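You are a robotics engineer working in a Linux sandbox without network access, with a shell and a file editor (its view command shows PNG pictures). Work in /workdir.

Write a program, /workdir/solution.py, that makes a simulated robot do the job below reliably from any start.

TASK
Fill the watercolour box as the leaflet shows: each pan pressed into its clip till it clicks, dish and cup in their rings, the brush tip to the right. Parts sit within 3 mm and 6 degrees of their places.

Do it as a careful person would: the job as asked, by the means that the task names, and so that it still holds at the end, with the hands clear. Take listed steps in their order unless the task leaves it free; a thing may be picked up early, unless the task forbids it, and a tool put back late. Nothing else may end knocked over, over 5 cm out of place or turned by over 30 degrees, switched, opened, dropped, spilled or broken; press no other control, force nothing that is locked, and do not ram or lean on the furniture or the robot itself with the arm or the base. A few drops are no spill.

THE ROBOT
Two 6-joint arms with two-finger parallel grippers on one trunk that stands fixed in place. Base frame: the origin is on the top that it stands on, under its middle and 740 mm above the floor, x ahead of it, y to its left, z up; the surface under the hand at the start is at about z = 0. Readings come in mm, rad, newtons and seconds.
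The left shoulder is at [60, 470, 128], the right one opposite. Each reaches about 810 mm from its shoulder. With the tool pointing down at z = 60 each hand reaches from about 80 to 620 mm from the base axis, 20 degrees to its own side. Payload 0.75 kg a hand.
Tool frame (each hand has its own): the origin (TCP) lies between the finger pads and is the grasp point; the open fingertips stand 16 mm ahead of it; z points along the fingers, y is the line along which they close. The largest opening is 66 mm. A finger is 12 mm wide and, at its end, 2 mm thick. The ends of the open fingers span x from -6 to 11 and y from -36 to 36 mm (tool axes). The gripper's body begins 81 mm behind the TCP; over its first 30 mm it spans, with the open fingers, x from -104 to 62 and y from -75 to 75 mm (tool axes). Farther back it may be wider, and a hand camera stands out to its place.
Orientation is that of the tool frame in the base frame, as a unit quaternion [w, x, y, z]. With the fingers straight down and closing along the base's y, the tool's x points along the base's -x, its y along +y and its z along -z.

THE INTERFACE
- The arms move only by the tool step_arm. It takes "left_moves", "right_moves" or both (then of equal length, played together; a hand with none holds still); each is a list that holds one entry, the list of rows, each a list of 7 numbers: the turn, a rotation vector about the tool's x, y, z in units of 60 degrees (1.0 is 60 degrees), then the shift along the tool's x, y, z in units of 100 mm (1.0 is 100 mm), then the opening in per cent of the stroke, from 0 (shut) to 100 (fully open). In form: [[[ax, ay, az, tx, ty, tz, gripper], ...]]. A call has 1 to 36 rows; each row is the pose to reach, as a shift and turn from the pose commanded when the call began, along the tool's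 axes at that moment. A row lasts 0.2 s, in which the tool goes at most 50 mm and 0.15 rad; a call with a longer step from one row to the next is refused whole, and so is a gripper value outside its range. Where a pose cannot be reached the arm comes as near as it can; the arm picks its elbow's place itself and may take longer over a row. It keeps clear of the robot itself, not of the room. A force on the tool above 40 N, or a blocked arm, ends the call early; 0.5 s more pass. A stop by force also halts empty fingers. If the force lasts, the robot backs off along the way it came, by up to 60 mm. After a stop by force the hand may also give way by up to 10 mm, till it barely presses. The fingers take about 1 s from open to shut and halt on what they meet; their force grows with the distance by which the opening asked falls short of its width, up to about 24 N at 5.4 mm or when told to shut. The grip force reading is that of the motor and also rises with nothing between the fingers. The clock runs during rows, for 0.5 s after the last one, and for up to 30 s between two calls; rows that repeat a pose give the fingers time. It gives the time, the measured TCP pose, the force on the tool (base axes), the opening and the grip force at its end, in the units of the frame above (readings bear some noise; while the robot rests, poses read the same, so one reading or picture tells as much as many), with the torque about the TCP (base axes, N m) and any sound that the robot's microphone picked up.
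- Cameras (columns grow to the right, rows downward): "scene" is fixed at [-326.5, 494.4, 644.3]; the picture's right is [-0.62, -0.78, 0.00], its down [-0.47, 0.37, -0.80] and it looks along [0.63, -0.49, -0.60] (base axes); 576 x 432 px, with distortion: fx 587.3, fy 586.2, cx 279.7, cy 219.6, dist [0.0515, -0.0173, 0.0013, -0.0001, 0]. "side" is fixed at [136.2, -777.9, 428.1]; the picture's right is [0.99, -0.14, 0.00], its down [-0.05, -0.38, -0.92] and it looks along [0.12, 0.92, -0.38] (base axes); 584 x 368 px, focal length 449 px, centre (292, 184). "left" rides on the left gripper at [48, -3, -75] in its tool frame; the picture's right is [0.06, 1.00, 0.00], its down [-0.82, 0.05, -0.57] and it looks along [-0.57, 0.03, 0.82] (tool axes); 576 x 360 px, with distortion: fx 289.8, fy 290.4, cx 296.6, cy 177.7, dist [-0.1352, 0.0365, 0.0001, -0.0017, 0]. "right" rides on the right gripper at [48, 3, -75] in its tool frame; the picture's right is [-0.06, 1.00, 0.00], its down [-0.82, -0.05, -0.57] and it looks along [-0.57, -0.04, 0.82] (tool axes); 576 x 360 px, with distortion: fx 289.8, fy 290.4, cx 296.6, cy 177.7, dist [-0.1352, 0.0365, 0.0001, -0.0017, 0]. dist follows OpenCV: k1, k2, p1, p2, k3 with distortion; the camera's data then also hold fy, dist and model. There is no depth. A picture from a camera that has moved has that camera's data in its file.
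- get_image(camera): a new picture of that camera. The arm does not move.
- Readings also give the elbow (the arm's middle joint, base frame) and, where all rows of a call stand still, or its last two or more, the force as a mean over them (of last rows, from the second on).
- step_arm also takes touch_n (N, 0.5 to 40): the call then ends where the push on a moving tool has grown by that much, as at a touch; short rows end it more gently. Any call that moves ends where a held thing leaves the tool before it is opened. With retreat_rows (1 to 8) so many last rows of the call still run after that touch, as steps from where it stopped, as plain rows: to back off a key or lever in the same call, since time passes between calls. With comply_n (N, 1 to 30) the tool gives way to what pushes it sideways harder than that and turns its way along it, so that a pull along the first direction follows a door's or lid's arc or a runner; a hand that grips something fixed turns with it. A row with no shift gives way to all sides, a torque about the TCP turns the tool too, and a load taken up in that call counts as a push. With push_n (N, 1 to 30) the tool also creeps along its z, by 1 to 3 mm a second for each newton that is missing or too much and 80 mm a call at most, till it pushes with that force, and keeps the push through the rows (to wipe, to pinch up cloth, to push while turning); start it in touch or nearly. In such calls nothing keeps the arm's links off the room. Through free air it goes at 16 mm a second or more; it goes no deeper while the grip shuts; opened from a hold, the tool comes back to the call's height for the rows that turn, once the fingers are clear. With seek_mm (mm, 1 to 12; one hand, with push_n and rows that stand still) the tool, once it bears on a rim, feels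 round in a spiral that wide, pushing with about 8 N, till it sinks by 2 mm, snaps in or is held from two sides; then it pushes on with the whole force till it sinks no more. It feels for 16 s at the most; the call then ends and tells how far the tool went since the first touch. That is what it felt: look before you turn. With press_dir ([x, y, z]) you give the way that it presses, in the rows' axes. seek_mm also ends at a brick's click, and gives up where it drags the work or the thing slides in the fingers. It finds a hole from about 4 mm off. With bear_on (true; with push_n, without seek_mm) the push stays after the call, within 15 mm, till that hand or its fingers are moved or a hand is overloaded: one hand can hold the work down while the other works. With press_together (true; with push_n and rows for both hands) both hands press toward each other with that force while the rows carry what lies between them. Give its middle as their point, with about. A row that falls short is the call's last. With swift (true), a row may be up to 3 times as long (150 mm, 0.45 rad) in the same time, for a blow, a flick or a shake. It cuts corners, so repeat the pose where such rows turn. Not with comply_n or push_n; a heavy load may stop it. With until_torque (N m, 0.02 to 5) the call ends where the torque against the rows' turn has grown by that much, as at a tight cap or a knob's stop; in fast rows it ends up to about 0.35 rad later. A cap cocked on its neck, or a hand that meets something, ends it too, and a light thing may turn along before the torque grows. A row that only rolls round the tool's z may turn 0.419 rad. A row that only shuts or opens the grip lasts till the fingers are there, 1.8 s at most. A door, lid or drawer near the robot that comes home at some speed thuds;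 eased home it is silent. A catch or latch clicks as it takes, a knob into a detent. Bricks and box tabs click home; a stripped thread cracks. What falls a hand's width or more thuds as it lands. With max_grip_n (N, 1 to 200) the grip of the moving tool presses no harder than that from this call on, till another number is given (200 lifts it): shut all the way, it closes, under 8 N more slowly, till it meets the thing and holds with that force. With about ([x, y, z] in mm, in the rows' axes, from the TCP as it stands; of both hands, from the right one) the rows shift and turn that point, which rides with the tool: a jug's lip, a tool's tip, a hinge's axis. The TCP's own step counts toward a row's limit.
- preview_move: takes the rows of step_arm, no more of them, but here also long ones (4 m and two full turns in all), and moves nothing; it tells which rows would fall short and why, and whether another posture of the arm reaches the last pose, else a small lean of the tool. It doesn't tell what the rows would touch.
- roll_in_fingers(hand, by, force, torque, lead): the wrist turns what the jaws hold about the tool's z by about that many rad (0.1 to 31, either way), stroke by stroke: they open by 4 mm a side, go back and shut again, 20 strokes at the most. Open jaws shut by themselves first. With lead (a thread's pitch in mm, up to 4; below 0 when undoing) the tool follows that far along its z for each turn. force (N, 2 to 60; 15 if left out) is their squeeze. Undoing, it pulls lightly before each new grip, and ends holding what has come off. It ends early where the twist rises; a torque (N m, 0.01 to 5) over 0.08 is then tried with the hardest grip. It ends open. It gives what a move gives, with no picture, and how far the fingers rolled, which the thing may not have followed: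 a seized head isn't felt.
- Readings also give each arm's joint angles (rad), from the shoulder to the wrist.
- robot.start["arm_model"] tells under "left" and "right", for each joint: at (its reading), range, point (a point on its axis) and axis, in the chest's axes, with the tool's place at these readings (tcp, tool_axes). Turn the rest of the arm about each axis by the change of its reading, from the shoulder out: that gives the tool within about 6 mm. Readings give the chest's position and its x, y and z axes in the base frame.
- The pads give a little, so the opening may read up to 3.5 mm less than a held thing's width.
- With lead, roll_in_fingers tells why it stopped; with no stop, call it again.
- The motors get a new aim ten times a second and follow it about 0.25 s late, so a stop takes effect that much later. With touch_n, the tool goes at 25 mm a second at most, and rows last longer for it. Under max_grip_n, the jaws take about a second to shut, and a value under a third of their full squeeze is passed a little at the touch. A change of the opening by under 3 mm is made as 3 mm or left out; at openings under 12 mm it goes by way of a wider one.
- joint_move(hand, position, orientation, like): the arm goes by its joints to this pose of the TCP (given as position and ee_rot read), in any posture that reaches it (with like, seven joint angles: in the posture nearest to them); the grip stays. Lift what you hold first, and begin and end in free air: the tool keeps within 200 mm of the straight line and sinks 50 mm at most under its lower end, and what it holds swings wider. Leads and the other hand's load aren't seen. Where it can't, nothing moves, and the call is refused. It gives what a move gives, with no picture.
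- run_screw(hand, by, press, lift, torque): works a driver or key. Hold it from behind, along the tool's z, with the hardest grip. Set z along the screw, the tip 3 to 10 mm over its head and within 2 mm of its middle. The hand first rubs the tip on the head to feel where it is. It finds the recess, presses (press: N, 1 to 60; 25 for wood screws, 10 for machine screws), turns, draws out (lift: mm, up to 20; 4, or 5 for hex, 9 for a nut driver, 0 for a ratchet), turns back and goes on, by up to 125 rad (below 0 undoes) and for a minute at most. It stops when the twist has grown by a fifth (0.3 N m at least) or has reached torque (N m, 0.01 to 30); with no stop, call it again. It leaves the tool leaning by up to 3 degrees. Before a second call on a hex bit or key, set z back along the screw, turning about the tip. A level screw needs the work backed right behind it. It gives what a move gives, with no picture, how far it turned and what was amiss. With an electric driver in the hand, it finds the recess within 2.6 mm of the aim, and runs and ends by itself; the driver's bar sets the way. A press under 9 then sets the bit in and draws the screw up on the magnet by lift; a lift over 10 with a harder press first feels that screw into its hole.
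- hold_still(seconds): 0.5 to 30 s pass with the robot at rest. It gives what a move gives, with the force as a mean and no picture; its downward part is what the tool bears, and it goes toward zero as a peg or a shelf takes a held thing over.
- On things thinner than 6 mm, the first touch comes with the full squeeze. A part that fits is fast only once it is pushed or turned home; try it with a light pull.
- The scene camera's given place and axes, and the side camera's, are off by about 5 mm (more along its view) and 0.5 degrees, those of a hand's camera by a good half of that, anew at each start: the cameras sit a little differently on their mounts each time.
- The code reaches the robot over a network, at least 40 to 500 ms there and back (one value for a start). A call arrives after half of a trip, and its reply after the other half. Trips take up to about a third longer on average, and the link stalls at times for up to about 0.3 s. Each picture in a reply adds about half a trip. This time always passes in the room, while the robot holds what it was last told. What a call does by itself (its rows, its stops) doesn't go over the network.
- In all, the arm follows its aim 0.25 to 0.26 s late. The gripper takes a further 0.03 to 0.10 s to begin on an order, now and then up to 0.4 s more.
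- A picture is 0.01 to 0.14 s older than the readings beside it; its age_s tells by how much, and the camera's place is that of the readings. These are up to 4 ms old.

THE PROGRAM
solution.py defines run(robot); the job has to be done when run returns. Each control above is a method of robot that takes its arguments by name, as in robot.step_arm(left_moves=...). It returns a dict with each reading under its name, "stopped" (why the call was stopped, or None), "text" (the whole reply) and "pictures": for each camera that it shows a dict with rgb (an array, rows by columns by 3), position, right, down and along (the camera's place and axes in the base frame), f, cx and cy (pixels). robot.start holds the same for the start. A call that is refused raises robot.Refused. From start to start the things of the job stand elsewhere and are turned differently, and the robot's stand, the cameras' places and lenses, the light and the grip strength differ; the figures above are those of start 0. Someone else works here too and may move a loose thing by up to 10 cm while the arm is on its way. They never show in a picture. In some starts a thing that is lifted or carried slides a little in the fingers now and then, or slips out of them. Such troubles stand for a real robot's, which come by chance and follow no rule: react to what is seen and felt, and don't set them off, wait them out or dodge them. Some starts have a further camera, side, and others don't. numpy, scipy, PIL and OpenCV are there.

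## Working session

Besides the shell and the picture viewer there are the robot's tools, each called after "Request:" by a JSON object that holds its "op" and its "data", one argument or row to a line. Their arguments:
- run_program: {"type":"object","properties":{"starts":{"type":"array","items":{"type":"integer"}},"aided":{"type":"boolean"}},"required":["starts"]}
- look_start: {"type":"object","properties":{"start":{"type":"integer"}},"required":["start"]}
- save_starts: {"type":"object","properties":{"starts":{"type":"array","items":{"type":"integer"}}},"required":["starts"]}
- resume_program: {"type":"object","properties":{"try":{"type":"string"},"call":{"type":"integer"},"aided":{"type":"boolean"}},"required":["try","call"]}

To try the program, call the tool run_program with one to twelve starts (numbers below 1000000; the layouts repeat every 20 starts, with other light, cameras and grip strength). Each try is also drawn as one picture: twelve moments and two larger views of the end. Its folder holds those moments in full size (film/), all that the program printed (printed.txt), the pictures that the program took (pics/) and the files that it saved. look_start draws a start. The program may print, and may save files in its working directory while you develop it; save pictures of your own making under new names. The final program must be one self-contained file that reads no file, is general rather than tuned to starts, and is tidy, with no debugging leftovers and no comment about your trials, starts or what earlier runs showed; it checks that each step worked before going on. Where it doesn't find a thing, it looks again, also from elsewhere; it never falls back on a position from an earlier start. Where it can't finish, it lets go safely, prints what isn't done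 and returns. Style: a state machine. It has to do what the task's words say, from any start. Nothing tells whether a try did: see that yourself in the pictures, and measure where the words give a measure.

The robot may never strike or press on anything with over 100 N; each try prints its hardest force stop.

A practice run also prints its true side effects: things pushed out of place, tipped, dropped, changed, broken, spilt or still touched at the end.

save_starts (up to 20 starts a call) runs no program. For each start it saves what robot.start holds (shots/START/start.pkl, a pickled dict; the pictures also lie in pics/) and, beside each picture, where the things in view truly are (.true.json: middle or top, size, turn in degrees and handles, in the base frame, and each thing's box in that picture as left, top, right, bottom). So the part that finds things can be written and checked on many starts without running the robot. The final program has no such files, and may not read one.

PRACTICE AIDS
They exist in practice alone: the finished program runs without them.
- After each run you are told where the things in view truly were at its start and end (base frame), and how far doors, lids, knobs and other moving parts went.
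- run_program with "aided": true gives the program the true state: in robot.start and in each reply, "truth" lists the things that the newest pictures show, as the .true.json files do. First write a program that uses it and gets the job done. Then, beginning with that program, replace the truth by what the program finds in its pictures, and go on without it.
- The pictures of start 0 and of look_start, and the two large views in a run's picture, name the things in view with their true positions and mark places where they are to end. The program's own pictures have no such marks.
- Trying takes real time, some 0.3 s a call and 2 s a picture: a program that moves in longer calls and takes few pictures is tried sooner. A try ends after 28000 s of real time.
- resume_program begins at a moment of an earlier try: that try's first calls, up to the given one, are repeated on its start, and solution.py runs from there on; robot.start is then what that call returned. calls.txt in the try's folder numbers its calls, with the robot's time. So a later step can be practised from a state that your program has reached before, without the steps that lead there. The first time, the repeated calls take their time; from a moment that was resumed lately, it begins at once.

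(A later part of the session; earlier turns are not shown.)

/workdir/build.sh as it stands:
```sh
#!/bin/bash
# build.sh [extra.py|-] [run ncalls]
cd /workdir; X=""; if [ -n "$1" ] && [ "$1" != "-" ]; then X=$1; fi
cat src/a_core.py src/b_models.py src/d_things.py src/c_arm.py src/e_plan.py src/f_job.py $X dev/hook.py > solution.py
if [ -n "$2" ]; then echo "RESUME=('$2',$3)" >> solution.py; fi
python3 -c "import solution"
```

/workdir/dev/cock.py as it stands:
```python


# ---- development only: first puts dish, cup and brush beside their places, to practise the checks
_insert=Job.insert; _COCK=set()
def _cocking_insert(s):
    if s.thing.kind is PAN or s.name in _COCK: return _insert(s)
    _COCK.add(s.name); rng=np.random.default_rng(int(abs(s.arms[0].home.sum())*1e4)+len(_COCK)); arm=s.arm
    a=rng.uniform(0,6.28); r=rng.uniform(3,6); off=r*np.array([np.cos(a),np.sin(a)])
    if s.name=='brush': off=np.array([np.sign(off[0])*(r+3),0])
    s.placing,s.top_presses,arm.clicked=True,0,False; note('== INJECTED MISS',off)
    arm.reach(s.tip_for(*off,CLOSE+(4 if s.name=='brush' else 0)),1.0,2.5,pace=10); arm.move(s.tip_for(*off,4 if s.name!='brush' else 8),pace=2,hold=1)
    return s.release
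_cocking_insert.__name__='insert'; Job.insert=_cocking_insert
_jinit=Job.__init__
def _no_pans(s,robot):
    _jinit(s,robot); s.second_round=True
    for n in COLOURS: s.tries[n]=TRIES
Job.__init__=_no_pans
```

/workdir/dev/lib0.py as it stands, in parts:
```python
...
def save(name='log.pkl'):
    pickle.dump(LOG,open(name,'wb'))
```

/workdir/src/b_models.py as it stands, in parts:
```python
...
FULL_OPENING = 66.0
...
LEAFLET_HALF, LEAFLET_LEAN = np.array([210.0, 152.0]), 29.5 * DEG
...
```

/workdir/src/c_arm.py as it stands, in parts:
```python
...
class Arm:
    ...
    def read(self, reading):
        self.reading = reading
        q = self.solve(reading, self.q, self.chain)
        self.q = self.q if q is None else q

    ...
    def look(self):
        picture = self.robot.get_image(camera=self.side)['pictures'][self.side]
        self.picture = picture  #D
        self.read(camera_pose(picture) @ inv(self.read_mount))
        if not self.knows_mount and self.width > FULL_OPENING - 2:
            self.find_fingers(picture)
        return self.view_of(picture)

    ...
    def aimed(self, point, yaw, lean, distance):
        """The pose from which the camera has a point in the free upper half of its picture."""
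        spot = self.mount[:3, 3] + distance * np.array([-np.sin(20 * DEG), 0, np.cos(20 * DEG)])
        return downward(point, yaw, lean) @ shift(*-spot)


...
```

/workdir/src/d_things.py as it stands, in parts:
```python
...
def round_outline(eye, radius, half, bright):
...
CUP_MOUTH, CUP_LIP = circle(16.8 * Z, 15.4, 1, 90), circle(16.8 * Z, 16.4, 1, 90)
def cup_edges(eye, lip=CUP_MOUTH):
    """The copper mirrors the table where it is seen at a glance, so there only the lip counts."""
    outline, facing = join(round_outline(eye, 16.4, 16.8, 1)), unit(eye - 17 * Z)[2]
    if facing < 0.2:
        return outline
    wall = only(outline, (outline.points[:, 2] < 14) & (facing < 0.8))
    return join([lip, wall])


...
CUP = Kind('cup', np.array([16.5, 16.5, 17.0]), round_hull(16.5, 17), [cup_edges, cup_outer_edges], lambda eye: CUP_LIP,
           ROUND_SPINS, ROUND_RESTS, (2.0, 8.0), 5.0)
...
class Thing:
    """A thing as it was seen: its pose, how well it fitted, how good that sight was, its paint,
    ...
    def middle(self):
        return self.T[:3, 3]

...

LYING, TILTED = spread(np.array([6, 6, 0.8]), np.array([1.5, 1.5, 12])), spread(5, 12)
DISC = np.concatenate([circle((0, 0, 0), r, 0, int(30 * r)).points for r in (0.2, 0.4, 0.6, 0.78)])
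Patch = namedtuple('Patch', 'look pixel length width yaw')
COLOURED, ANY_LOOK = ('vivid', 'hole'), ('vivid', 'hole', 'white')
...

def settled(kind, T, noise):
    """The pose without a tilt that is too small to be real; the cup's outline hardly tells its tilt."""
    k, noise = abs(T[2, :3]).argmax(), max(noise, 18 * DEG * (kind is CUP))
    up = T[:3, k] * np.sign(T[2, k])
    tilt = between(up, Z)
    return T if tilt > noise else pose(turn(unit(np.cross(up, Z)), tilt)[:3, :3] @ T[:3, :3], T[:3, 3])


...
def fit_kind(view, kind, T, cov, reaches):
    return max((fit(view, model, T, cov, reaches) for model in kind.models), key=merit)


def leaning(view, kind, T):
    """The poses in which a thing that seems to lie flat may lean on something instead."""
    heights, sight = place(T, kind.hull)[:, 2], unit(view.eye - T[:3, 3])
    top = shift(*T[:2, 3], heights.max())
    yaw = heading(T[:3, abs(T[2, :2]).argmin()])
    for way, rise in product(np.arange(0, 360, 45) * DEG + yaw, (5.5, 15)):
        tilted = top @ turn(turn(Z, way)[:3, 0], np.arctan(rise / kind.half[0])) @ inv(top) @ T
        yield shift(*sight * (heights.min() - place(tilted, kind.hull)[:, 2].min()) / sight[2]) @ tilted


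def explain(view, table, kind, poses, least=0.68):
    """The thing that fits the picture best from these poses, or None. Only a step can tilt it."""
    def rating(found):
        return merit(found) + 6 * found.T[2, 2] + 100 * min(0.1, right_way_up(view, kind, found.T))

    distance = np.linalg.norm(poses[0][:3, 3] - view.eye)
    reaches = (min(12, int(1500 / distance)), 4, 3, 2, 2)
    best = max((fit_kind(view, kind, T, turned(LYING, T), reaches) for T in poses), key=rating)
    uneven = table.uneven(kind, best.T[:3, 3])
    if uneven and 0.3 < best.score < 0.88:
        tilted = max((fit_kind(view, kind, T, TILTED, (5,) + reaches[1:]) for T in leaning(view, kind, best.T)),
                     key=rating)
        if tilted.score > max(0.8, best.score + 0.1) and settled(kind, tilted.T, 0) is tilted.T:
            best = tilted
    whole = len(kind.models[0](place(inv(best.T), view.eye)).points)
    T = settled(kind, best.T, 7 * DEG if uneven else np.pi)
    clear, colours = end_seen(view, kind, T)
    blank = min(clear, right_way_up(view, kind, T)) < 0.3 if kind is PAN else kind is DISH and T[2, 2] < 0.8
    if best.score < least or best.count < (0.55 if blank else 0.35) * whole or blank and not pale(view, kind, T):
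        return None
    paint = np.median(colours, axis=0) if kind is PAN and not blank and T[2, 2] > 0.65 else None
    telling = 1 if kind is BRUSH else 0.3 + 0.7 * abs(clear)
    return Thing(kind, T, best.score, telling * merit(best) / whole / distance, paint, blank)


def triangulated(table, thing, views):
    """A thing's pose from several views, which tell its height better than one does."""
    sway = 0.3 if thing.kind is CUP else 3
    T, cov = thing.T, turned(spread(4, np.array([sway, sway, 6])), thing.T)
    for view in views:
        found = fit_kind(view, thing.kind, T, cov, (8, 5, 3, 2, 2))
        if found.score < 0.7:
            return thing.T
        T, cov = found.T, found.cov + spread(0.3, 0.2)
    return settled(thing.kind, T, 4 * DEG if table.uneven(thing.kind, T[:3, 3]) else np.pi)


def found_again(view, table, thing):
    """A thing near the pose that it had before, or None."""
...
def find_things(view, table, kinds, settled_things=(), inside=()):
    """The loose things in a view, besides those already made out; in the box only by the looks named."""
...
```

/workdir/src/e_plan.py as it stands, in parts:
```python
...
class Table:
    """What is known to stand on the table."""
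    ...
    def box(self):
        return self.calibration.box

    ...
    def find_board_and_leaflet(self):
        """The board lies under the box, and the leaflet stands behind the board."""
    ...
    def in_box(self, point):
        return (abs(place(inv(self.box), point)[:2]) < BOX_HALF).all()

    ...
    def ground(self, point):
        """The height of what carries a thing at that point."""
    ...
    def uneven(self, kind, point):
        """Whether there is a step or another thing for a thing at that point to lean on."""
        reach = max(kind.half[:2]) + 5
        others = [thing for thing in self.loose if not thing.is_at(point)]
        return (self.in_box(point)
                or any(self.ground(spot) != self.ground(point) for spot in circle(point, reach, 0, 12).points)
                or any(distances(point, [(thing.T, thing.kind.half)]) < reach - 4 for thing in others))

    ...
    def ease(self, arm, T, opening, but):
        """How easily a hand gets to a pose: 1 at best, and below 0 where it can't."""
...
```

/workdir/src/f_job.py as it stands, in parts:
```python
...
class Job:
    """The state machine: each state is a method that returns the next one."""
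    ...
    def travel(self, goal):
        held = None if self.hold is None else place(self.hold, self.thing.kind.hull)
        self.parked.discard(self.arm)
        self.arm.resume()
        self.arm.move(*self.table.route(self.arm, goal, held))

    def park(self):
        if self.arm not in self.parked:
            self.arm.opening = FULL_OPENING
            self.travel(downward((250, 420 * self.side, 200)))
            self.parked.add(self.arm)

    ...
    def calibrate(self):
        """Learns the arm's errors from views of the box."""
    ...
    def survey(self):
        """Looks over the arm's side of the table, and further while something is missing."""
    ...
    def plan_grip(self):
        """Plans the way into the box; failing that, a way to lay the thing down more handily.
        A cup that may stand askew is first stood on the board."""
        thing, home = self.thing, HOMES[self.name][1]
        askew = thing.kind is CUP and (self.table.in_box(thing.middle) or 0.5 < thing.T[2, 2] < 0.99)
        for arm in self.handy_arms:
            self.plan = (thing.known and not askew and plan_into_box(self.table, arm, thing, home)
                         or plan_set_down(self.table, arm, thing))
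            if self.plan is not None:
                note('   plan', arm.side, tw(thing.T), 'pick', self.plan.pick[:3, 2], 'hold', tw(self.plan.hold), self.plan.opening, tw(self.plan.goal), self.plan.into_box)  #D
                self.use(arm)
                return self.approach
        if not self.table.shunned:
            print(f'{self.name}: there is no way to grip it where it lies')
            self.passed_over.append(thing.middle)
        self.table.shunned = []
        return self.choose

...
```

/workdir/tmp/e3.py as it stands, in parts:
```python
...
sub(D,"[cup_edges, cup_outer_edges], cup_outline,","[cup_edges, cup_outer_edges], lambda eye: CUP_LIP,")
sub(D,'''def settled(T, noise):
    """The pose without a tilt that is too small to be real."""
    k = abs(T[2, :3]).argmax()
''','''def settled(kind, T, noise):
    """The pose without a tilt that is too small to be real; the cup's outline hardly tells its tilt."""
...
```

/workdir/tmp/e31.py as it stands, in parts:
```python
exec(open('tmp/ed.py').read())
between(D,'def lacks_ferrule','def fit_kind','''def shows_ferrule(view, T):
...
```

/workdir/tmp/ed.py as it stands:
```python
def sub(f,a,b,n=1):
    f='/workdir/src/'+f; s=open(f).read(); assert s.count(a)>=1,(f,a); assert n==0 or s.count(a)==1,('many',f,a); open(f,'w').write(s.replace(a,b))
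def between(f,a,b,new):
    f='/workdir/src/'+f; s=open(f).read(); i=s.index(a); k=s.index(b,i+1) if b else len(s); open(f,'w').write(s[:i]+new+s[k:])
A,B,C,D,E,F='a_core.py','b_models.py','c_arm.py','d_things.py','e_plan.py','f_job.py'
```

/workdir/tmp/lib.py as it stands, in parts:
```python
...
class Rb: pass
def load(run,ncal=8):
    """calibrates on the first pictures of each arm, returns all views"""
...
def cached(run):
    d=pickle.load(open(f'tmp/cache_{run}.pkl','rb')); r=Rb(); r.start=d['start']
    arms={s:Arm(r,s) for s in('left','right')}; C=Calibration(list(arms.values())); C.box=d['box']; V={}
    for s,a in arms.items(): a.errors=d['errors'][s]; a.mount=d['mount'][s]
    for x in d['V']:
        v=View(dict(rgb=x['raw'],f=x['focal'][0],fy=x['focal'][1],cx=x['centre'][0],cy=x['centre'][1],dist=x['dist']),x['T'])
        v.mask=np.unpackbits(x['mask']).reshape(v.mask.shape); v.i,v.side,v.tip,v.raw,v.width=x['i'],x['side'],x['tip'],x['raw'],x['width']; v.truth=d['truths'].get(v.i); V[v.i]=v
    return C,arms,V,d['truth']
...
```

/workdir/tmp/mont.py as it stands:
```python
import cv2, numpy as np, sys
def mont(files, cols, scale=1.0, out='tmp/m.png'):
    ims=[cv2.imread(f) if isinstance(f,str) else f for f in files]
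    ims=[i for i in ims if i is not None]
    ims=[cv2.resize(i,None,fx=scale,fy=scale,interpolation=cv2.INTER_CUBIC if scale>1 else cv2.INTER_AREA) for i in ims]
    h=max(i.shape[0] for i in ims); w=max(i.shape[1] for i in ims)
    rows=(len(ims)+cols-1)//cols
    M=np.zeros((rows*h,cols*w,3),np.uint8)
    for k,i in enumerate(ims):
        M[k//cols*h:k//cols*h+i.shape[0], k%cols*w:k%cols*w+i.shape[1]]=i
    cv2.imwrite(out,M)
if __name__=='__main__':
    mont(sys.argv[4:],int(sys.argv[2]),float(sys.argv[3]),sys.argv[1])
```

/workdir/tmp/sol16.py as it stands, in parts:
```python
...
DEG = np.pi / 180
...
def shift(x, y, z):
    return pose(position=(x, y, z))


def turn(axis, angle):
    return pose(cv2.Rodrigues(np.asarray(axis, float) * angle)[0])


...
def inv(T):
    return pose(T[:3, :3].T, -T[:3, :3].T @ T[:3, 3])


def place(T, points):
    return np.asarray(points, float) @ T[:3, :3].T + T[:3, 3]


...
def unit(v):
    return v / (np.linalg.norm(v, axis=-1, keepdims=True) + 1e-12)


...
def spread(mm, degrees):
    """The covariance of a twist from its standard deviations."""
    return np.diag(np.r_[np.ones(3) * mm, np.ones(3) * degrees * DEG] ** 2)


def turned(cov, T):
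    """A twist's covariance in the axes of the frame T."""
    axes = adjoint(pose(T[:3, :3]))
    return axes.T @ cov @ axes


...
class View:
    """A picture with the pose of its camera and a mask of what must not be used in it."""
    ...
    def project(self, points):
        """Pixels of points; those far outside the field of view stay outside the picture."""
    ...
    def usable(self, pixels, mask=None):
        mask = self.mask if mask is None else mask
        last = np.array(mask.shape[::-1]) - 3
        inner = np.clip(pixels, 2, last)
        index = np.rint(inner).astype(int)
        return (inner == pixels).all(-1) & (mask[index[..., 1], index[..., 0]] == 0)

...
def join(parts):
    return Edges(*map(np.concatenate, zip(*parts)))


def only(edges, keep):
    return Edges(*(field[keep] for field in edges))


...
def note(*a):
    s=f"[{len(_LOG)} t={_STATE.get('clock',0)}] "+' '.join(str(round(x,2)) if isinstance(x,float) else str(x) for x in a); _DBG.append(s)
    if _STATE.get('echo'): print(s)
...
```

View /workdir/tmp/o.png

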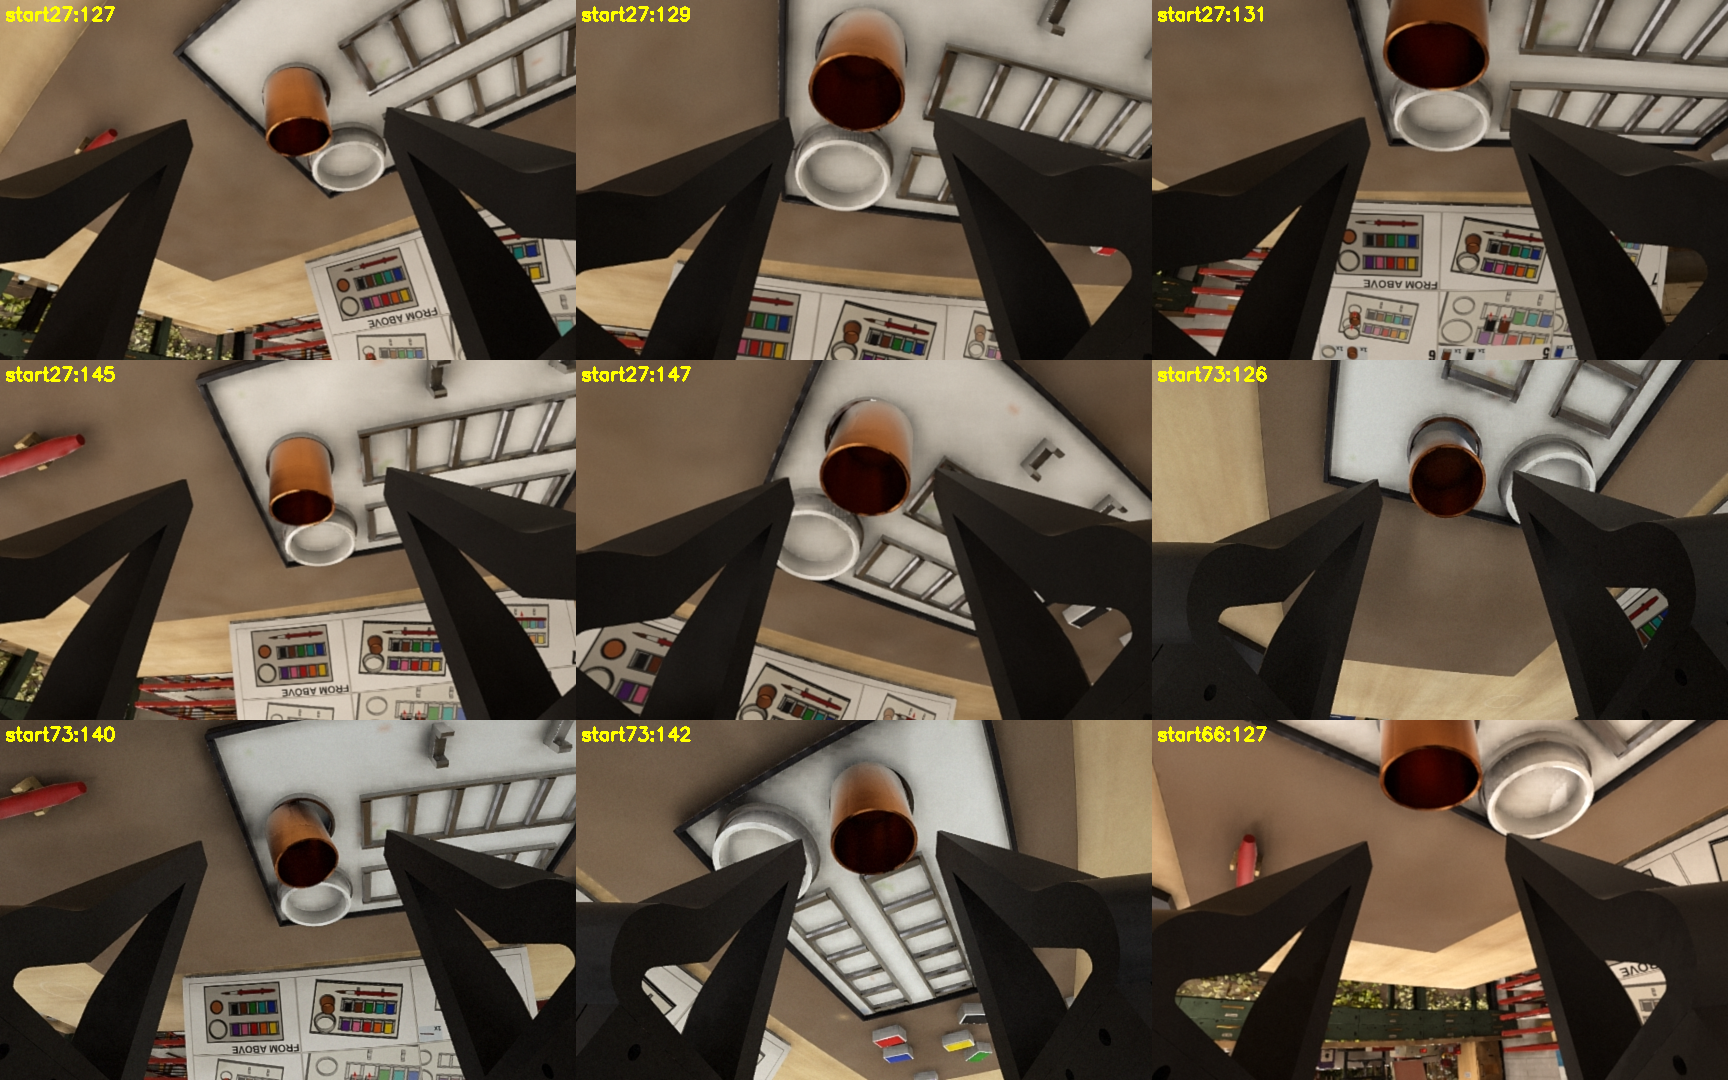

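```bash
cd /workdir && export OMP_NUM_THREADS=1 OPENBLAS_NUM_THREADS=1; cat > tmp/e32.py <<'EOF'
exec(open('tmp/ed.py').read())
sub(D,'''def settled(kind, T, noise):
    """The pose without a tilt that is too small to be real; the cup's outline hardly tells its tilt."""
    k, noise = abs(T[2, :3]).argmax(), max(noise, 18 * DEG * (kind is CUP))
''','''def settled(T, noise):
    """The pose without a tilt that is too small to be real."""
    k = abs(T[2, :3]).argmax()
''')
sub(D,'''    """The thing that fits the picture best from these poses, or None. Only a step can tilt it."""''','''    """The thing that fits the picture best from these poses, or None."""''')
sub(D,'''    uneven = table.uneven(kind, best.T[:3, 3])
    if uneven and 0.3''','''    may_lean = seen_to_lean(table, kind, best.T)
    if may_lean and 0.3''')
sub(D,'settled(kind, tilted.T, 0) is tilted.T','True')
sub(D,'''        if tilted.score > max(0.8, best.score + 0.1) and True:''','''        if tilted.score > max(0.8, best.score + 0.1):''')
sub(D,'settled(kind, best.T, 7 * DEG if uneven else np.pi)','settled(best.T, 7 * DEG if may_lean else np.pi)')
sub(D,'settled(thing.kind, T, 4 * DEG if table.uneven(thing.kind, T[:3, 3]) else np.pi)','settled(T, 4 * DEG if seen_to_lean(table, thing.kind, T) else np.pi)')
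sub(D,'''def leaning(view''','''def seen_to_lean(table, kind, T):
    """Whether a tilt that a picture suggests can be real: it takes a step, and the cup's outline doesn't tell."""
    return kind is not CUP and table.uneven(kind, T[:3, 3])


def leaning(view''')
sub(F,'''        askew = thing.kind is CUP and (self.table.in_box(thing.middle) or 0.5 < thing.T[2, 2] < 0.99)''','''        askew = thing.kind is CUP and self.table.uneven(CUP, thing.middle)''')
EOF
python3 tmp/e32.py; cat > tmp/v15.py <<'EOF'
exec(open('tmp/lib.py').read())
import glob
S=[]
for f in sorted(glob.glob('tmp/cache_01[678]*.pkl'))[int(sys.argv[1])::2]:
    run=f[10:-4]
    C,arms,V,truth=cached(run); tb=Table(C); tb.views=[v for k,v in V.items() if k<=56][2:]; tb.find_board_and_leaflet(); tb.views=[]
    t0=[t for t in truth if 'paint box' in t['name']][0]; W=C.box@inv(shift(*t0['centre'][:2],0)@turn(Z,(t0['yaw']+90)*DEG))
    for i,v in V.items():
        if i<20 or v.side!='right' or v.width<36: continue
        for t in v.truth or []:
            if 'cup' not in t['name']: continue
            p=place(W,t['centre']); u=v.project(p+CUP.hull)
            if v.usable(u).mean()>0.8 and np.linalg.norm(p-v.eye)<330 and unit(v.eye-p)[2]>0.55:
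                d=dict(v.__dict__); d.pop('rgb'); S.append((run,i,d,C.box,tb.board,tb.leaflet,p,t['tilt']))
pickle.dump(S,open(f'tmp/cupviews{sys.argv[1]}.pkl','wb')); print(len(S))
EOF
(python3 tmp/v15.py 0 &); python3 tmp/v15.py 1; sleep 10; ls -la tmp/cupviews*
```

```text
105
144
-rw-r--r-- 1 agent agent 119883010 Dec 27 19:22 tmp/cupviews0.pkl
-rw-r--r-- 1 agent agent  87416832 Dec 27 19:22 tmp/cupviews1.pkl
```

```bash
cd /workdir && export OMP_NUM_THREADS=1 OPENBLAS_NUM_THREADS=1; cat > tmp/v16.py <<'EOF'
exec(open('tmp/lib.py').read())
S=pickle.load(open('tmp/cupviews0.pkl','rb'))+pickle.load(open('tmp/cupviews1.pkl','rb'))
var=sys.argv[1]
def mk(th):
    def e(eye, lip=CUP_MOUTH):
        outline, facing = join(round_outline(eye, 16.4, 16.8, 1)), unit(eye - 17 * Z)[2]
        if facing < 0.2: return outline
        return join([lip, only(outline, (outline.points[:, 2] < 14) & (facing < th))])
    return e
L0=CUP_LIP._replace(bright=0*CUP_LIP.bright)
if var=='b': CUP.models[:]=[mk(0.55),lambda e:mk(0.55)(e,L0)]
if var=='c': CUP.models[:]=[mk(0.8),lambda e:mk(0.8)(e,L0),mk(0.2)]
if var=='d': CUP.models[:]=[mk(0.2),lambda e:mk(0.8)(e,L0)]
R=[]
for run,i,d,box,board,leaf,p,tilt in S:
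    v=View(dict(rgb=d['raw'],f=d['focal'][0],fy=d['focal'][1],cx=d['centre'][0],cy=d['centre'][1],dist=d['dist']),d['T']); v.mask=d['mask']
    C=Rb(); C.box=box; C.arms=[]; tb=Table(C); tb.board,tb.leaflet=board,leaf
    th=Thing(CUP,shift(p[0]+2,p[1]-1,tb.ground(p)+17),1,0,None,False)
    a=found_again(v,tb,th); f=[f for f in find_things(v,tb,[CUP],(),COLOURED)]
    f=f[0] if f else None
    def err(t): return (np.nan,)*4 if t is None else (np.hypot(*(t.middle-p)[:2]),t.middle[2]-p[2],t.T[2,2],t.score)
    R.append((tb.in_box(p),tilt,unit(v.eye-p)[2],*err(a),*err(f)))
R=np.array(R,float); np.save(f'tmp/cupR_{var}.npy',R)
for nm,m in (('board',R[:,0]==0),('box ok',(R[:,0]==1)&(R[:,1]<4)),('box cocked',(R[:,0]==1)&(R[:,1]>=4))):
    r=R[m]; out=f'{var} {nm:11} n {len(r):3}'
    for k,lab in ((3,'again'),(7,'new')):
        ok=~np.isnan(r[:,k]); out+=f' | {lab} found {ok.sum():3} upright {(r[ok,k+2]>0.9).sum():3} xy50/95 {np.percentile(r[ok,k],[50,95]).round(1)} score5/50 {np.percentile(r[ok,k+3],[5,50]).round(2)}'
    print(out)
EOF
(python3 tmp/v16.py a; python3 tmp/v16.py c) > tmp/r1a.txt 2>&1 & (python3 tmp/v16.py b; python3 tmp/v16.py d) > tmp/r1b.txt 2>&1; wait; cat tmp/r1a.txt tmp/r1b.txt
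```

```text
Still running in the background as job /tmp/bash_jobs.1000/251d0bfa7551 (pid 9626).
```

```bash
cat /tmp/bash_jobs.1000/251d0bfa7551/stdout
```

```text
a board       n  66 | again found  64 upright  64 xy50/95 [1.  2.2] score5/50 [0.66 0.85] | new found  60 upright  58 xy50/95 [0.9 2.3] score5/50 [0.73 0.87]
a box ok      n  67 | again found  67 upright  67 xy50/95 [0.7 1.6] score5/50 [0.66 0.82] | new found  54 upright  54 xy50/95 [0.7 1.6] score5/50 [0.71 0.82]
a box cocked  n 116 | again found  84 upright  84 xy50/95 [3.  5.8] score5/50 [0.57 0.69] | new found  38 upright  34 xy50/95 [2.8 4.3] score5/50 [0.69 0.78]
c board       n  66 | again found  64 upright  64 xy50/95 [1.  2.2] score5/50 [0.67 0.87] | new found  61 upright  59 xy50/95 [0.9 2.3] score5/50 [0.74 0.87]
c box ok      n  67 | again found  67 upright  67 xy50/95 [0.8 1.6] score5/50 [0.71 0.86] | new found  54 upright  54 xy50/95 [0.8 1.6] score5/50 [0.73 0.85]
c box cocked  n 116 | again found  85 upright  85 xy50/95 [3.  5.8] score5/50 [0.57 0.69] | new found  38 upright  34 xy50/95 [2.8 4.3] score5/50 [0.69 0.78]
b board       n  66 | again found  64 upright  64 xy50/95 [1.  2.2] score5/50 [0.67 0.88] | new found  62 upright  60 xy50/95 [1.  2.3] score5/50 [0.74 0.88]
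b box ok      n  67 | again found  67 upright  67 xy50/95 [0.8 1.6] score5/50 [0.73 0.86] | new found  55 upright  55 xy50/95 [0.8 1.7] score5/50 [0.76 0.87]
b box cocked  n 116 | again found  92 upright  92 xy50/95 [3.1 7. ] score5/50 [0.57 0.69] | new found  41 upright  35 xy50/95 [2.7 4.1] score5/50 [0.69 0.77]
d board       n  66 | again found  64 upright  64 xy50/95 [1.  2.2] score5/50 [0.67 0.88] | new found  61 upright  59 xy50/95 [0.9 2.3] score5/50 [0.74 0.88]
d box ok      n  67 | again found  67 upright  67 xy50/95 [0.8 1.6] score5/50 [0.71 0.86] | new found  54 upright  54 xy50/95 [0.8 1.4] score5/50 [0.73 0.86]
d box cocked  n 116 | again found  82 upright  82 xy50/95 [2.9 5.9] score5/50 [0.57 0.69] | new found  37 upright  33 xy50/95 [2.8 4.4] score5/50 [0.69 0.79]
```

```bash
cd /workdir && export OMP_NUM_THREADS=1 OPENBLAS_NUM_THREADS=1; cat > tmp/e33.py <<'EOF'
exec(open('tmp/ed.py').read())
sub(D,'''    best = max((fit_kind(view, kind, T, turned(LYING, T), reaches) for T in poses), key=rating)
''','''    doubt = ROCKING if kind is CUP and table.uneven(kind, poses[0][:3, 3]) else LYING
    best = max((fit_kind(view, kind, T, turned(doubt, T), reaches) for T in poses), key=rating)
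''')
sub(D,'''LYING, TILTED = spread(np.array([6, 6, 0.8]), np.array([1.5, 1.5, 12])), spread(5, 12)
''','''LYING, TILTED = spread(np.array([6, 6, 0.8]), np.array([1.5, 1.5, 12])), spread(5, 12)
ROCKING = spread(np.array([6, 6, 1.5]), np.array([7, 7, 12]))
''')
EOF
python3 tmp/e33.py; sed -i 's/^R=\[\]/R=[]; S=[s for s in S if s[7]>=4][::1]+[s for s in S if s[7]<4][::3]/' tmp/v16.py;  python3 tmp/v16.py a > tmp/r1a.txt 2>&1 & python3 tmp/v16.py b > tmp/r1b.txt 2>&1; wait; cat tmp/r1a.txt tmp/r1b.txt
```

```text
a board       n  23 | again found  21 upright  21 xy50/95 [1.1 2.8] score5/50 [0.74 0.88] | new found  22 upright  20 xy50/95 [1.1 2.5] score5/50 [0.75 0.88]
a box ok      n  23 | again found  23 upright  23 xy50/95 [1.5 2.2] score5/50 [0.68 0.88] | new found  19 upright  19 xy50/95 [1.9 2.5] score5/50 [0.73 0.9 ]
a box cocked  n 116 | again found 108 upright 108 xy50/95 [1.8 5. ] score5/50 [0.58 0.79] | new found  77 upright  77 xy50/95 [2.1 4.2] score5/50 [0.71 0.84]
b board       n  23 | again found  21 upright  21 xy50/95 [1.4 2.8] score5/50 [0.74 0.89] | new found  23 upright  21 xy50/95 [1.3 2.5] score5/50 [0.75 0.89]
b box ok      n  23 | again found  23 upright  23 xy50/95 [1.5 2.2] score5/50 [0.8 0.9] | new found  20 upright  20 xy50/95 [1.5 2.4] score5/50 [0.78 0.92]
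b box cocked  n 116 | again found 116 upright 116 xy50/95 [2.2 4.9] score5/50 [0.72 0.86] | new found 103 upright 103 xy50/95 [2.3 4.1] score5/50 [0.75 0.88]
```

```bash
cd /workdir && export OMP_NUM_THREADS=1 OPENBLAS_NUM_THREADS=1; cat > tmp/e34.py <<'EOF'
exec(open('tmp/ed.py').read())
sub(D,'(facing < 0.8))','(facing < 0.55))')
EOF
python3 tmp/e34.py; ./build.sh dev/cock.py
```

```text
(no output)
```

Request:
{"op": "run_program", "data": {
  "starts": [27,66,73,21,47,50],
  "aided": true
}}

```text
start 27: the program ran to its end; ended at 435 s after 229 calls; force stops 0; side effects: none; picture: runs/019_start27/film.png
truly, at the start (base frame, mm): porcelain mixing dish middle [394.0, -165.0, 20.0], turned 167.0 degrees; copper water cup middle [407.0, -302.0, 29.0], turned -30.0 degrees; pocket brush middle [226.0, -246.0, 23.0], turned -90.0 degrees; paint pan middle [261.0, 177.0, 18.0], turned -6.0 degrees; paint pan middle [135.0, 292.0, 6.0], turned 119.0 degrees; paint pan middle [375.0, 159.0, 18.0], turned -95.0 degrees; paint pan middle [162.0, 150.0, 6.0], turned 55.0 degrees; paint pan middle [397.0, 355.0, 18.0], turned 31.0 degrees; paint pan middle [375.0, 211.0, 18.0], turned -91.0 degrees; paint pan middle [249.0, 397.0, 6.0], turned 129.0 degrees; paint pan middle [305.0, 263.0, 18.0], turned -93.0 degrees; paint pan middle [199.0, 234.0, 18.0], turned 100.0 degrees; paint pan middle [305.0, 159.0, 18.0], turned -90.0 degrees; enamel paint box middle [295.0, 10.0, 20.0], turned -90.0 degrees; watercolour ware board middle [320.0, 10.0, 12.0], turned -90.0 degrees; watercolour box leaflet middle [605.0, -3.0, 133.0], turned -93.0 degrees
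truly, at the end (base frame, mm): porcelain mixing dish middle [337.0, -64.0, 24.0], turned 175.0 degrees; copper water cup middle [277.0, -65.0, 33.0], turned 158.0 degrees; pocket brush middle [239.0, 24.0, 27.0], turned -89.0 degrees; paint pan middle [261.0, 177.0, 18.0], turned -6.0 degrees; paint pan middle [135.0, 292.0, 6.0], turned 119.0 degrees; paint pan middle [375.0, 159.0, 18.0], turned -95.0 degrees; paint pan middle [162.0, 150.0, 6.0], turned 55.0 degrees; paint pan middle [397.0, 355.0, 18.0], turned 31.0 degrees; paint pan middle [375.0, 211.0, 18.0], turned -91.0 degrees; paint pan middle [249.0, 397.0, 6.0], turned 129.0 degrees; paint pan middle [305.0, 263.0, 18.0], turned -93.0 degrees; paint pan middle [199.0, 234.0, 18.0], turned 100.0 degrees; paint pan middle [305.0, 159.0, 18.0], turned -90.0 degrees
dish: it is not seated yet
cup: it is not seated yet
brush: it is not seated yet
Not done: yellow, orange, red, pink, violet, blue, teal, green, brown, black

start 66: the program ran to its end; ended at 438 s after 210 calls; force stops 0; side effects: none; picture: runs/019_start66/film.png
truly, at the start (base frame, mm): porcelain mixing dish middle [399.0, -275.0, 20.0], turned -98.0 degrees; copper water cup middle [374.0, -378.0, 29.0], turned 37.0 degrees; pocket brush middle [226.0, -346.0, 23.0], turned -90.0 degrees; paint pan middle [305.0, 111.0, 18.0], turned -86.0 degrees; paint pan middle [134.0, 134.0, 6.0], turned -62.0 degrees; paint pan middle [352.0, 50.0, 18.0], turned 55.0 degrees; paint pan middle [184.0, 27.0, 18.0], turned 50.0 degrees; paint pan middle [340.0, 225.0, 18.0], turned 29.0 degrees; paint pan middle [367.0, 99.0, 18.0], turned 86.0 degrees; paint pan middle [152.0, 244.0, 10.0], turned 141.0 degrees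; paint pan middle [305.0, 163.0, 18.0], turned -93.0 degrees; paint pan middle [146.0, 77.0, 6.0], turned 52.0 degrees; paint pan middle [305.0, 59.0, 18.0], turned -90.0 degrees; enamel paint box middle [295.0, -90.0, 20.0], turned -90.0 degrees; watercolour ware board middle [320.0, -90.0, 12.0], turned -90.0 degrees; watercolour box leaflet middle [580.0, -78.0, 133.0], turned -91.0 degrees
truly, at the end (base frame, mm): porcelain mixing dish middle [338.0, -164.0, 24.0], turned -47.0 degrees; copper water cup middle [279.0, -164.0, 33.0], turned -36.0 degrees; pocket brush middle [242.0, -72.0, 27.0], turned -90.0 degrees; paint pan middle [305.0, 111.0, 18.0], turned -86.0 degrees; paint pan middle [134.0, 134.0, 6.0], turned -62.0 degrees; paint pan middle [352.0, 50.0, 18.0], turned 55.0 degrees; paint pan middle [184.0, 27.0, 18.0], turned 50.0 degrees; paint pan middle [340.0, 225.0, 18.0], turned 29.0 degrees; paint pan middle [367.0, 99.0, 18.0], turned 86.0 degrees; paint pan middle [152.0, 244.0, 10.0], turned 141.0 degrees; paint pan middle [305.0, 163.0, 18.0], turned -93.0 degrees; paint pan middle [146.0, 77.0, 6.0], turned 52.0 degrees; paint pan middle [305.0, 59.0, 18.0], turned -90.0 degrees; enamel paint box middle [297.0, -91.0, 20.0], turned -91.0 degrees; watercolour ware board middle [320.0, -90.0, 12.0], turned -90.0 degrees
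dish: it is not seated yet
cup: it is not seated yet
brush: it is not seated yet
Not done: yellow, orange, red, pink, violet, blue, teal, green, brown, black

start 73: the program ran to its end; ended at 445 s after 221 calls; force stops 0; side effects: none; picture: runs/019_start73/film.png
truly, at the start (base frame, mm): porcelain mixing dish middle [430.0, -157.0, 20.0], turned 144.0 degrees; copper water cup middle [347.0, -279.0, 29.0], turned 106.0 degrees; pocket brush middle [226.0, -296.0, 23.0], turned -90.0 degrees; paint pan middle [305.0, 161.0, 18.0], turned -86.0 degrees; paint pan middle [126.0, 207.0, 6.0], turned -141.0 degrees; paint pan middle [366.0, 114.0, 18.0], turned 96.0 degrees; paint pan middle [153.0, 50.0, 10.0], turned 48.0 degrees; paint pan middle [375.0, 265.0, 18.0], turned -94.0 degrees; paint pan middle [375.0, 161.0, 18.0], turned -91.0 degrees; paint pan middle [174.0, 290.0, 14.0], turned -53.0 degrees; paint pan middle [292.0, 207.0, 18.0], turned -43.0 degrees; paint pan middle [189.0, 154.0, 18.0], turned 8.0 degrees; paint pan middle [275.0, 109.0, 18.0], turned -120.0 degrees; enamel paint box middle [295.0, -40.0, 20.0], turned -90.0 degrees; watercolour ware board middle [320.0, -40.0, 12.0], turned -90.0 degrees; watercolour box leaflet middle [587.0, -92.0, 133.0], turned -92.0 degrees
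truly, at the end (base frame, mm): porcelain mixing dish middle [337.0, -114.0, 24.0], turned 53.0 degrees; copper water cup middle [277.0, -114.0, 33.0], turned 172.0 degrees; pocket brush middle [240.0, -24.0, 27.0], turned -90.0 degrees; paint pan middle [305.0, 161.0, 18.0], turned -86.0 degrees; paint pan middle [126.0, 207.0, 6.0], turned -141.0 degrees; paint pan middle [366.0, 114.0, 18.0], turned 96.0 degrees; paint pan middle [153.0, 50.0, 10.0], turned 48.0 degrees; paint pan middle [375.0, 265.0, 18.0], turned -94.0 degrees; paint pan middle [375.0, 161.0, 18.0], turned -91.0 degrees; paint pan middle [173.0, 290.0, 14.0], turned -53.0 degrees; paint pan middle [292.0, 207.0, 18.0], turned -43.0 degrees; paint pan middle [189.0, 154.0, 18.0], turned 8.0 degrees; paint pan middle [275.0, 109.0, 18.0], turned -120.0 degrees; enamel paint box middle [295.0, -41.0, 20.0], turned -90.0 degrees; watercolour ware board middle [320.0, -40.0, 12.0], turned -90.0 degrees
dish: it is not seated yet
cup: it is not seated yet
brush: it is not seated yet
Not done: yellow, orange, red, pink, violet, blue, teal, green, brown, black

start 21: the program ran to its end; ended at 458 s after 237 calls; force stops 0; side effects: none; picture: runs/019_start21/film.png
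truly, at the start (base frame, mm): porcelain mixing dish middle [426.0, -227.0, 20.0], turned -167.0 degrees; copper water cup middle [356.0, -386.0, 29.0], turned 4.0 degrees; pocket brush middle [225.0, -297.0, 23.0], turned -90.0 degrees; paint pan middle [355.0, 185.0, 18.0], turned -169.0 degrees; paint pan middle [222.0, 220.0, 18.0], turned -30.0 degrees; paint pan middle [436.0, 79.0, 18.0], turned -140.0 degrees; paint pan middle [235.0, 109.0, 18.0], turned -85.0 degrees; paint pan middle [425.0, 277.0, 18.0], turned 33.0 degrees; paint pan middle [456.0, 185.0, 18.0], turned 109.0 degrees; paint pan middle [235.0, 265.0, 18.0], turned -95.0 degrees; paint pan middle [305.0, 213.0, 18.0], turned -93.0 degrees; paint pan middle [235.0, 161.0, 18.0], turned -92.0 degrees; paint pan middle [323.0, 115.0, 18.0], turned -117.0 degrees; enamel paint box middle [295.0, -40.0, 20.0], turned -90.0 degrees; watercolour ware board middle [320.0, -40.0, 12.0], turned -90.0 degrees; watercolour box leaflet middle [603.0, -79.0, 133.0], turned -93.0 degrees
truly, at the end (base frame, mm): porcelain mixing dish middle [337.0, -113.0, 24.0], turned -87.0 degrees; copper water cup middle [276.0, -113.0, 33.0], turned 118.0 degrees; pocket brush middle [241.0, -21.0, 27.0], turned -90.0 degrees; paint pan middle [355.0, 185.0, 18.0], turned -169.0 degrees; paint pan middle [222.0, 220.0, 18.0], turned -30.0 degrees; paint pan middle [436.0, 79.0, 18.0], turned -140.0 degrees; paint pan middle [235.0, 109.0, 18.0], turned -85.0 degrees; paint pan middle [425.0, 277.0, 18.0], turned 33.0 degrees; paint pan middle [456.0, 185.0, 18.0], turned 109.0 degrees; paint pan middle [235.0, 265.0, 18.0], turned -95.0 degrees; paint pan middle [305.0, 213.0, 18.0], turned -93.0 degrees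; paint pan middle [235.0, 161.0, 18.0], turned -92.0 degrees; paint pan middle [323.0, 115.0, 18.0], turned -117.0 degrees; enamel paint box middle [296.0, -40.0, 20.0], turned -91.0 degrees; watercolour ware board middle [320.0, -40.0, 12.0], turned -90.0 degrees
dish: it is not seated yet
cup: the right arm was stopped: stopped in row 3 (right hand): the held thing left the tool; the commanded pose is now the measured one
cup: it is not seated yet
brush: it is not seated yet
Not done: yellow, orange, red, pink, violet, blue, teal, green, brown, black

start 47: the program ran to its end; ended at 424 s after 197 calls; force stops 0; side effects: none; picture: runs/019_start47/film.png
truly, at the start (base frame, mm): porcelain mixing dish middle [394.0, -165.0, 20.0], turned 167.0 degrees; copper water cup middle [407.0, -302.0, 29.0], turned -30.0 degrees; pocket brush middle [225.0, -247.0, 23.0], turned -90.0 degrees; paint pan middle [261.0, 177.0, 18.0], turned -6.0 degrees; paint pan middle [135.0, 292.0, 6.0], turned 119.0 degrees; paint pan middle [375.0, 159.0, 18.0], turned -95.0 degrees; paint pan middle [162.0, 150.0, 6.0], turned 55.0 degrees; paint pan middle [397.0, 355.0, 18.0], turned 31.0 degrees; paint pan middle [375.0, 211.0, 18.0], turned -91.0 degrees; paint pan middle [249.0, 397.0, 6.0], turned 129.0 degrees; paint pan middle [305.0, 263.0, 18.0], turned -93.0 degrees; paint pan middle [199.0, 234.0, 18.0], turned 100.0 degrees; paint pan middle [305.0, 159.0, 18.0], turned -90.0 degrees
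truly, at the end (base frame, mm): porcelain mixing dish middle [337.0, -63.0, 24.0], turned 170.0 degrees; copper water cup middle [277.0, -63.0, 33.0], turned -49.0 degrees; pocket brush middle [240.0, 26.0, 27.0], turned -90.0 degrees; paint pan middle [261.0, 177.0, 18.0], turned -6.0 degrees; paint pan middle [135.0, 292.0, 6.0], turned 119.0 degrees; paint pan middle [375.0, 159.0, 18.0], turned -95.0 degrees; paint pan middle [162.0, 150.0, 6.0], turned 55.0 degrees; paint pan middle [397.0, 355.0, 18.0], turned 31.0 degrees; paint pan middle [375.0, 211.0, 18.0], turned -91.0 degrees; paint pan middle [249.0, 397.0, 6.0], turned 129.0 degrees; paint pan middle [305.0, 263.0, 18.0], turned -93.0 degrees; paint pan middle [199.0, 234.0, 18.0], turned 100.0 degrees; paint pan middle [305.0, 159.0, 18.0], turned -90.0 degrees
dish: it is not seated yet
cup: it is not seated yet
Not done: yellow, orange, red, pink, violet, blue, teal, green, brown, black

start 50: the program ran to its end; ended at 438 s after 216 calls; force stops 0; side effects: none; picture: runs/019_start50/film.png
truly, at the start (base frame, mm): porcelain mixing dish middle [430.0, -239.0, 20.0], turned 55.0 degrees; copper water cup middle [329.0, -299.0, 29.0], turned -136.0 degrees; pocket brush middle [226.0, -296.0, 23.0], turned -90.0 degrees; paint pan middle [305.0, 161.0, 18.0], turned -86.0 degrees; paint pan middle [235.0, 213.0, 18.0], turned -88.0 degrees; paint pan middle [375.0, 109.0, 18.0], turned -95.0 degrees; paint pan middle [129.0, 109.0, 6.0], turned 46.0 degrees; paint pan middle [326.0, 287.0, 18.0], turned 7.0 degrees; paint pan middle [375.0, 161.0, 18.0], turned -91.0 degrees; paint pan middle [129.0, 240.0, 6.0], turned -170.0 degrees; paint pan middle [305.0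, 213.0, 18.0], turned -93.0 degrees; paint pan middle [156.0, 194.0, 6.0], turned 119.0 degrees; paint pan middle [254.0, 111.0, 18.0], turned 76.0 degrees; enamel paint box middle [295.0, -40.0, 20.0], turned -90.0 degrees; watercolour ware board middle [320.0, -40.0, 12.0], turned -90.0 degrees; watercolour box leaflet middle [581.0, -56.0, 133.0], turned -90.0 degrees
truly, at the end (base frame, mm): porcelain mixing dish middle [338.0, -113.0, 24.0], turned 132.0 degrees; copper water cup middle [277.0, -113.0, 33.0], turned -94.0 degrees; pocket brush middle [241.0, -21.0, 27.0], turned -90.0 degrees; paint pan middle [305.0, 161.0, 18.0], turned -86.0 degrees; paint pan middle [235.0, 213.0, 18.0], turned -88.0 degrees; paint pan middle [375.0, 109.0, 18.0], turned -95.0 degrees; paint pan middle [129.0, 109.0, 6.0], turned 46.0 degrees; paint pan middle [326.0, 287.0, 18.0], turned 7.0 degrees; paint pan middle [375.0, 161.0, 18.0], turned -91.0 degrees; paint pan middle [129.0, 240.0, 6.0], turned -170.0 degrees; paint pan middle [305.0, 213.0, 18.0], turned -93.0 degrees; paint pan middle [156.0, 194.0, 6.0], turned 119.0 degrees; paint pan middle [254.0, 111.0, 18.0], turned 76.0 degrees; enamel paint box middle [295.0, -40.0, 20.0], turned -90.0 degrees; watercolour ware board middle [320.0, -40.0, 12.0], turned -90.0 degrees
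dish: it is not seated yet
cup: it is not seated yet
brush: it is not seated yet
Not done: yellow, orange, red, pink, violet, blue, teal, green, brown, black
```

```bash
cd /workdir && ls start0 start0/pics; cat start0/pics/000_scene.json | head -c 1500; echo; ls shots/0 shots/0/pics; python3 - <<'EOF'
import json
d=json.load(open('/workdir/shots/0/pics/'+[f for f in __import__('os').listdir('/workdir/shots/0/pics') if 'scene.true' in f][0]))
for t in (d if isinstance(d,list) else d.get('things',d)):
    if 'pan' not in t['name']: print(t)
EOF
```

```text
start0:
pics

start0/pics:
000_left.json
000_left.png
000_right.json
000_right.png
000_scene.json
000_scene.png
000_side.json
000_side.png
{"position": [-326.5, 494.4, 644.3], "right": [-0.6201, -0.7845, 0.0], "down": [-0.4739, 0.3746, -0.7969], "along": [0.6252, -0.4942, -0.6041], "f": 587.3, "cx": 279.7, "cy": 219.6, "fy": 586.2, "dist": [0.0515, -0.0173, 0.0013, -0.0001, 0], "model": "radial", "age_s": 0.028}
shots/0:
pics
start.pkl

shots/0/pics:
000_left.json
000_left.png
000_left.true.json
000_right.json
000_right.png
000_right.true.json
000_scene.json
000_scene.png
000_scene.true.json
000_side.json
000_side.png
000_side.true.json
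{'name': 'porcelain mixing dish', 'centre': [367.0, -177.0, 20.0], 'size': [49.0, 49.0, 16.0], 'yaw': -154.0, 'tilt': 0, 'foot_top_z': [12.0, 28.0], 'box': [315, 161, 340, 180]}
{'name': 'copper water cup', 'centre': [396.0, -259.0, 29.0], 'size': [33.0, 33.0, 34.0], 'yaw': -153.0, 'tilt': 0, 'foot_top_z': [12.0, 46.0], 'box': [339, 136, 357, 158]}
{'name': 'pocket brush', 'centre': [226.0, -246.0, 23.0], 'size': [153.0, 10.0, 10.0], 'yaw': -90.0, 'tilt': 5, 'foot_top_z': [18.0, 28.0], 'box': [376, 175, 434, 206]}
{'name': 'enamel paint box', 'centre': [295.0, 10.0, 20.0], 'size': [216.0, 156.0, 16.0], 'yaw': -90.0, 'tilt': 0, 'foot_top_z': [12.0, 29.0], 'box': [197, 183, 352, 278]}
{'name': 'watercolour ware board', 'centre': [320.0, 10.0, 12.0], 'size': [700.0, 280.0, 24.0], 'yaw': -90.0, 'tilt': 0, 'foot_top_z': [0.0, 25.0], 'box': [37, 131, 458, 379]}
{'name': 'watercolour box leaflet', 'centre': [590.0, 62.0, 133.0], 'size': [420.0, 193.0, 265.0], 'yaw': -86.0, 'tilt': 0, 'foot_top_z': [0.0, 265.0], 'box': [35, 7, 274, 237]}
```

View /workdir/start0/pics/000_right.png

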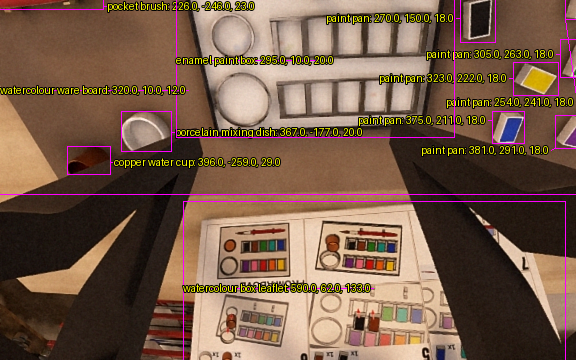

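```bash
cd /workdir && ls tmp/*.png | head -80; ls tmp/*leaf* dev; grep -l -i leaf tmp/*.py dev/*.py | head -20
```

```text
tmp/a.png
tmp/b.png
tmp/m.png
tmp/o.png
tmp/r1.png
tmp/r2.png
tmp/r3.png
tmp/r5.png
tmp/r6.png
tmp/u032.png
tmp/u034.png
dev:
boxfit.py
cam.py
cock.py
drop.py
e1.py
e2.py
e3.py
e4.py
e5.py
e6.py
fake.py
hook.py
kin.py
lib0.py
tmp/b1.py
tmp/b2.py
tmp/d1.py
tmp/d4.py
tmp/d5.py
tmp/e18.py
tmp/l1.py
tmp/r1.py
tmp/sol15.py
tmp/sol16.py
tmp/solx.py
tmp/u10.py
tmp/u15.py
tmp/u3.py
tmp/u6.py
tmp/u9.py
tmp/v14.py
tmp/v15.py
tmp/v16.pyls: cannot access 'tmp/*leaf*': No such file or directory
```

```bash
cd /workdir && cat > dev/leaf.py <<'EOF'


def run(robot):
    job=Job(robot); s=job.calibrate()
    while s!=job.survey: s=s()
    job.survey(); tb=job.table; arm=job.arm
    face=tb.leaflet@turn(Y,LEAFLET_LEAN)
    for y,h,d in((-150,55,135),(-150,55,150),(-140,60,128),(-45,55,135),(-45,55,150)):
        p=place(face,(0,y,h))
        for lean in(30,20,10):
            T=arm.aimed(p,0,lean*DEG,d)
            if tb.ease(arm,T,FULL_OPENING,None)>0:
                job.travel(T); arm.look(); note('leaf',y,h,d,lean); break
    job.park()
EOF
./build.sh dev/leaf.py
```

```text
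(no output)
```

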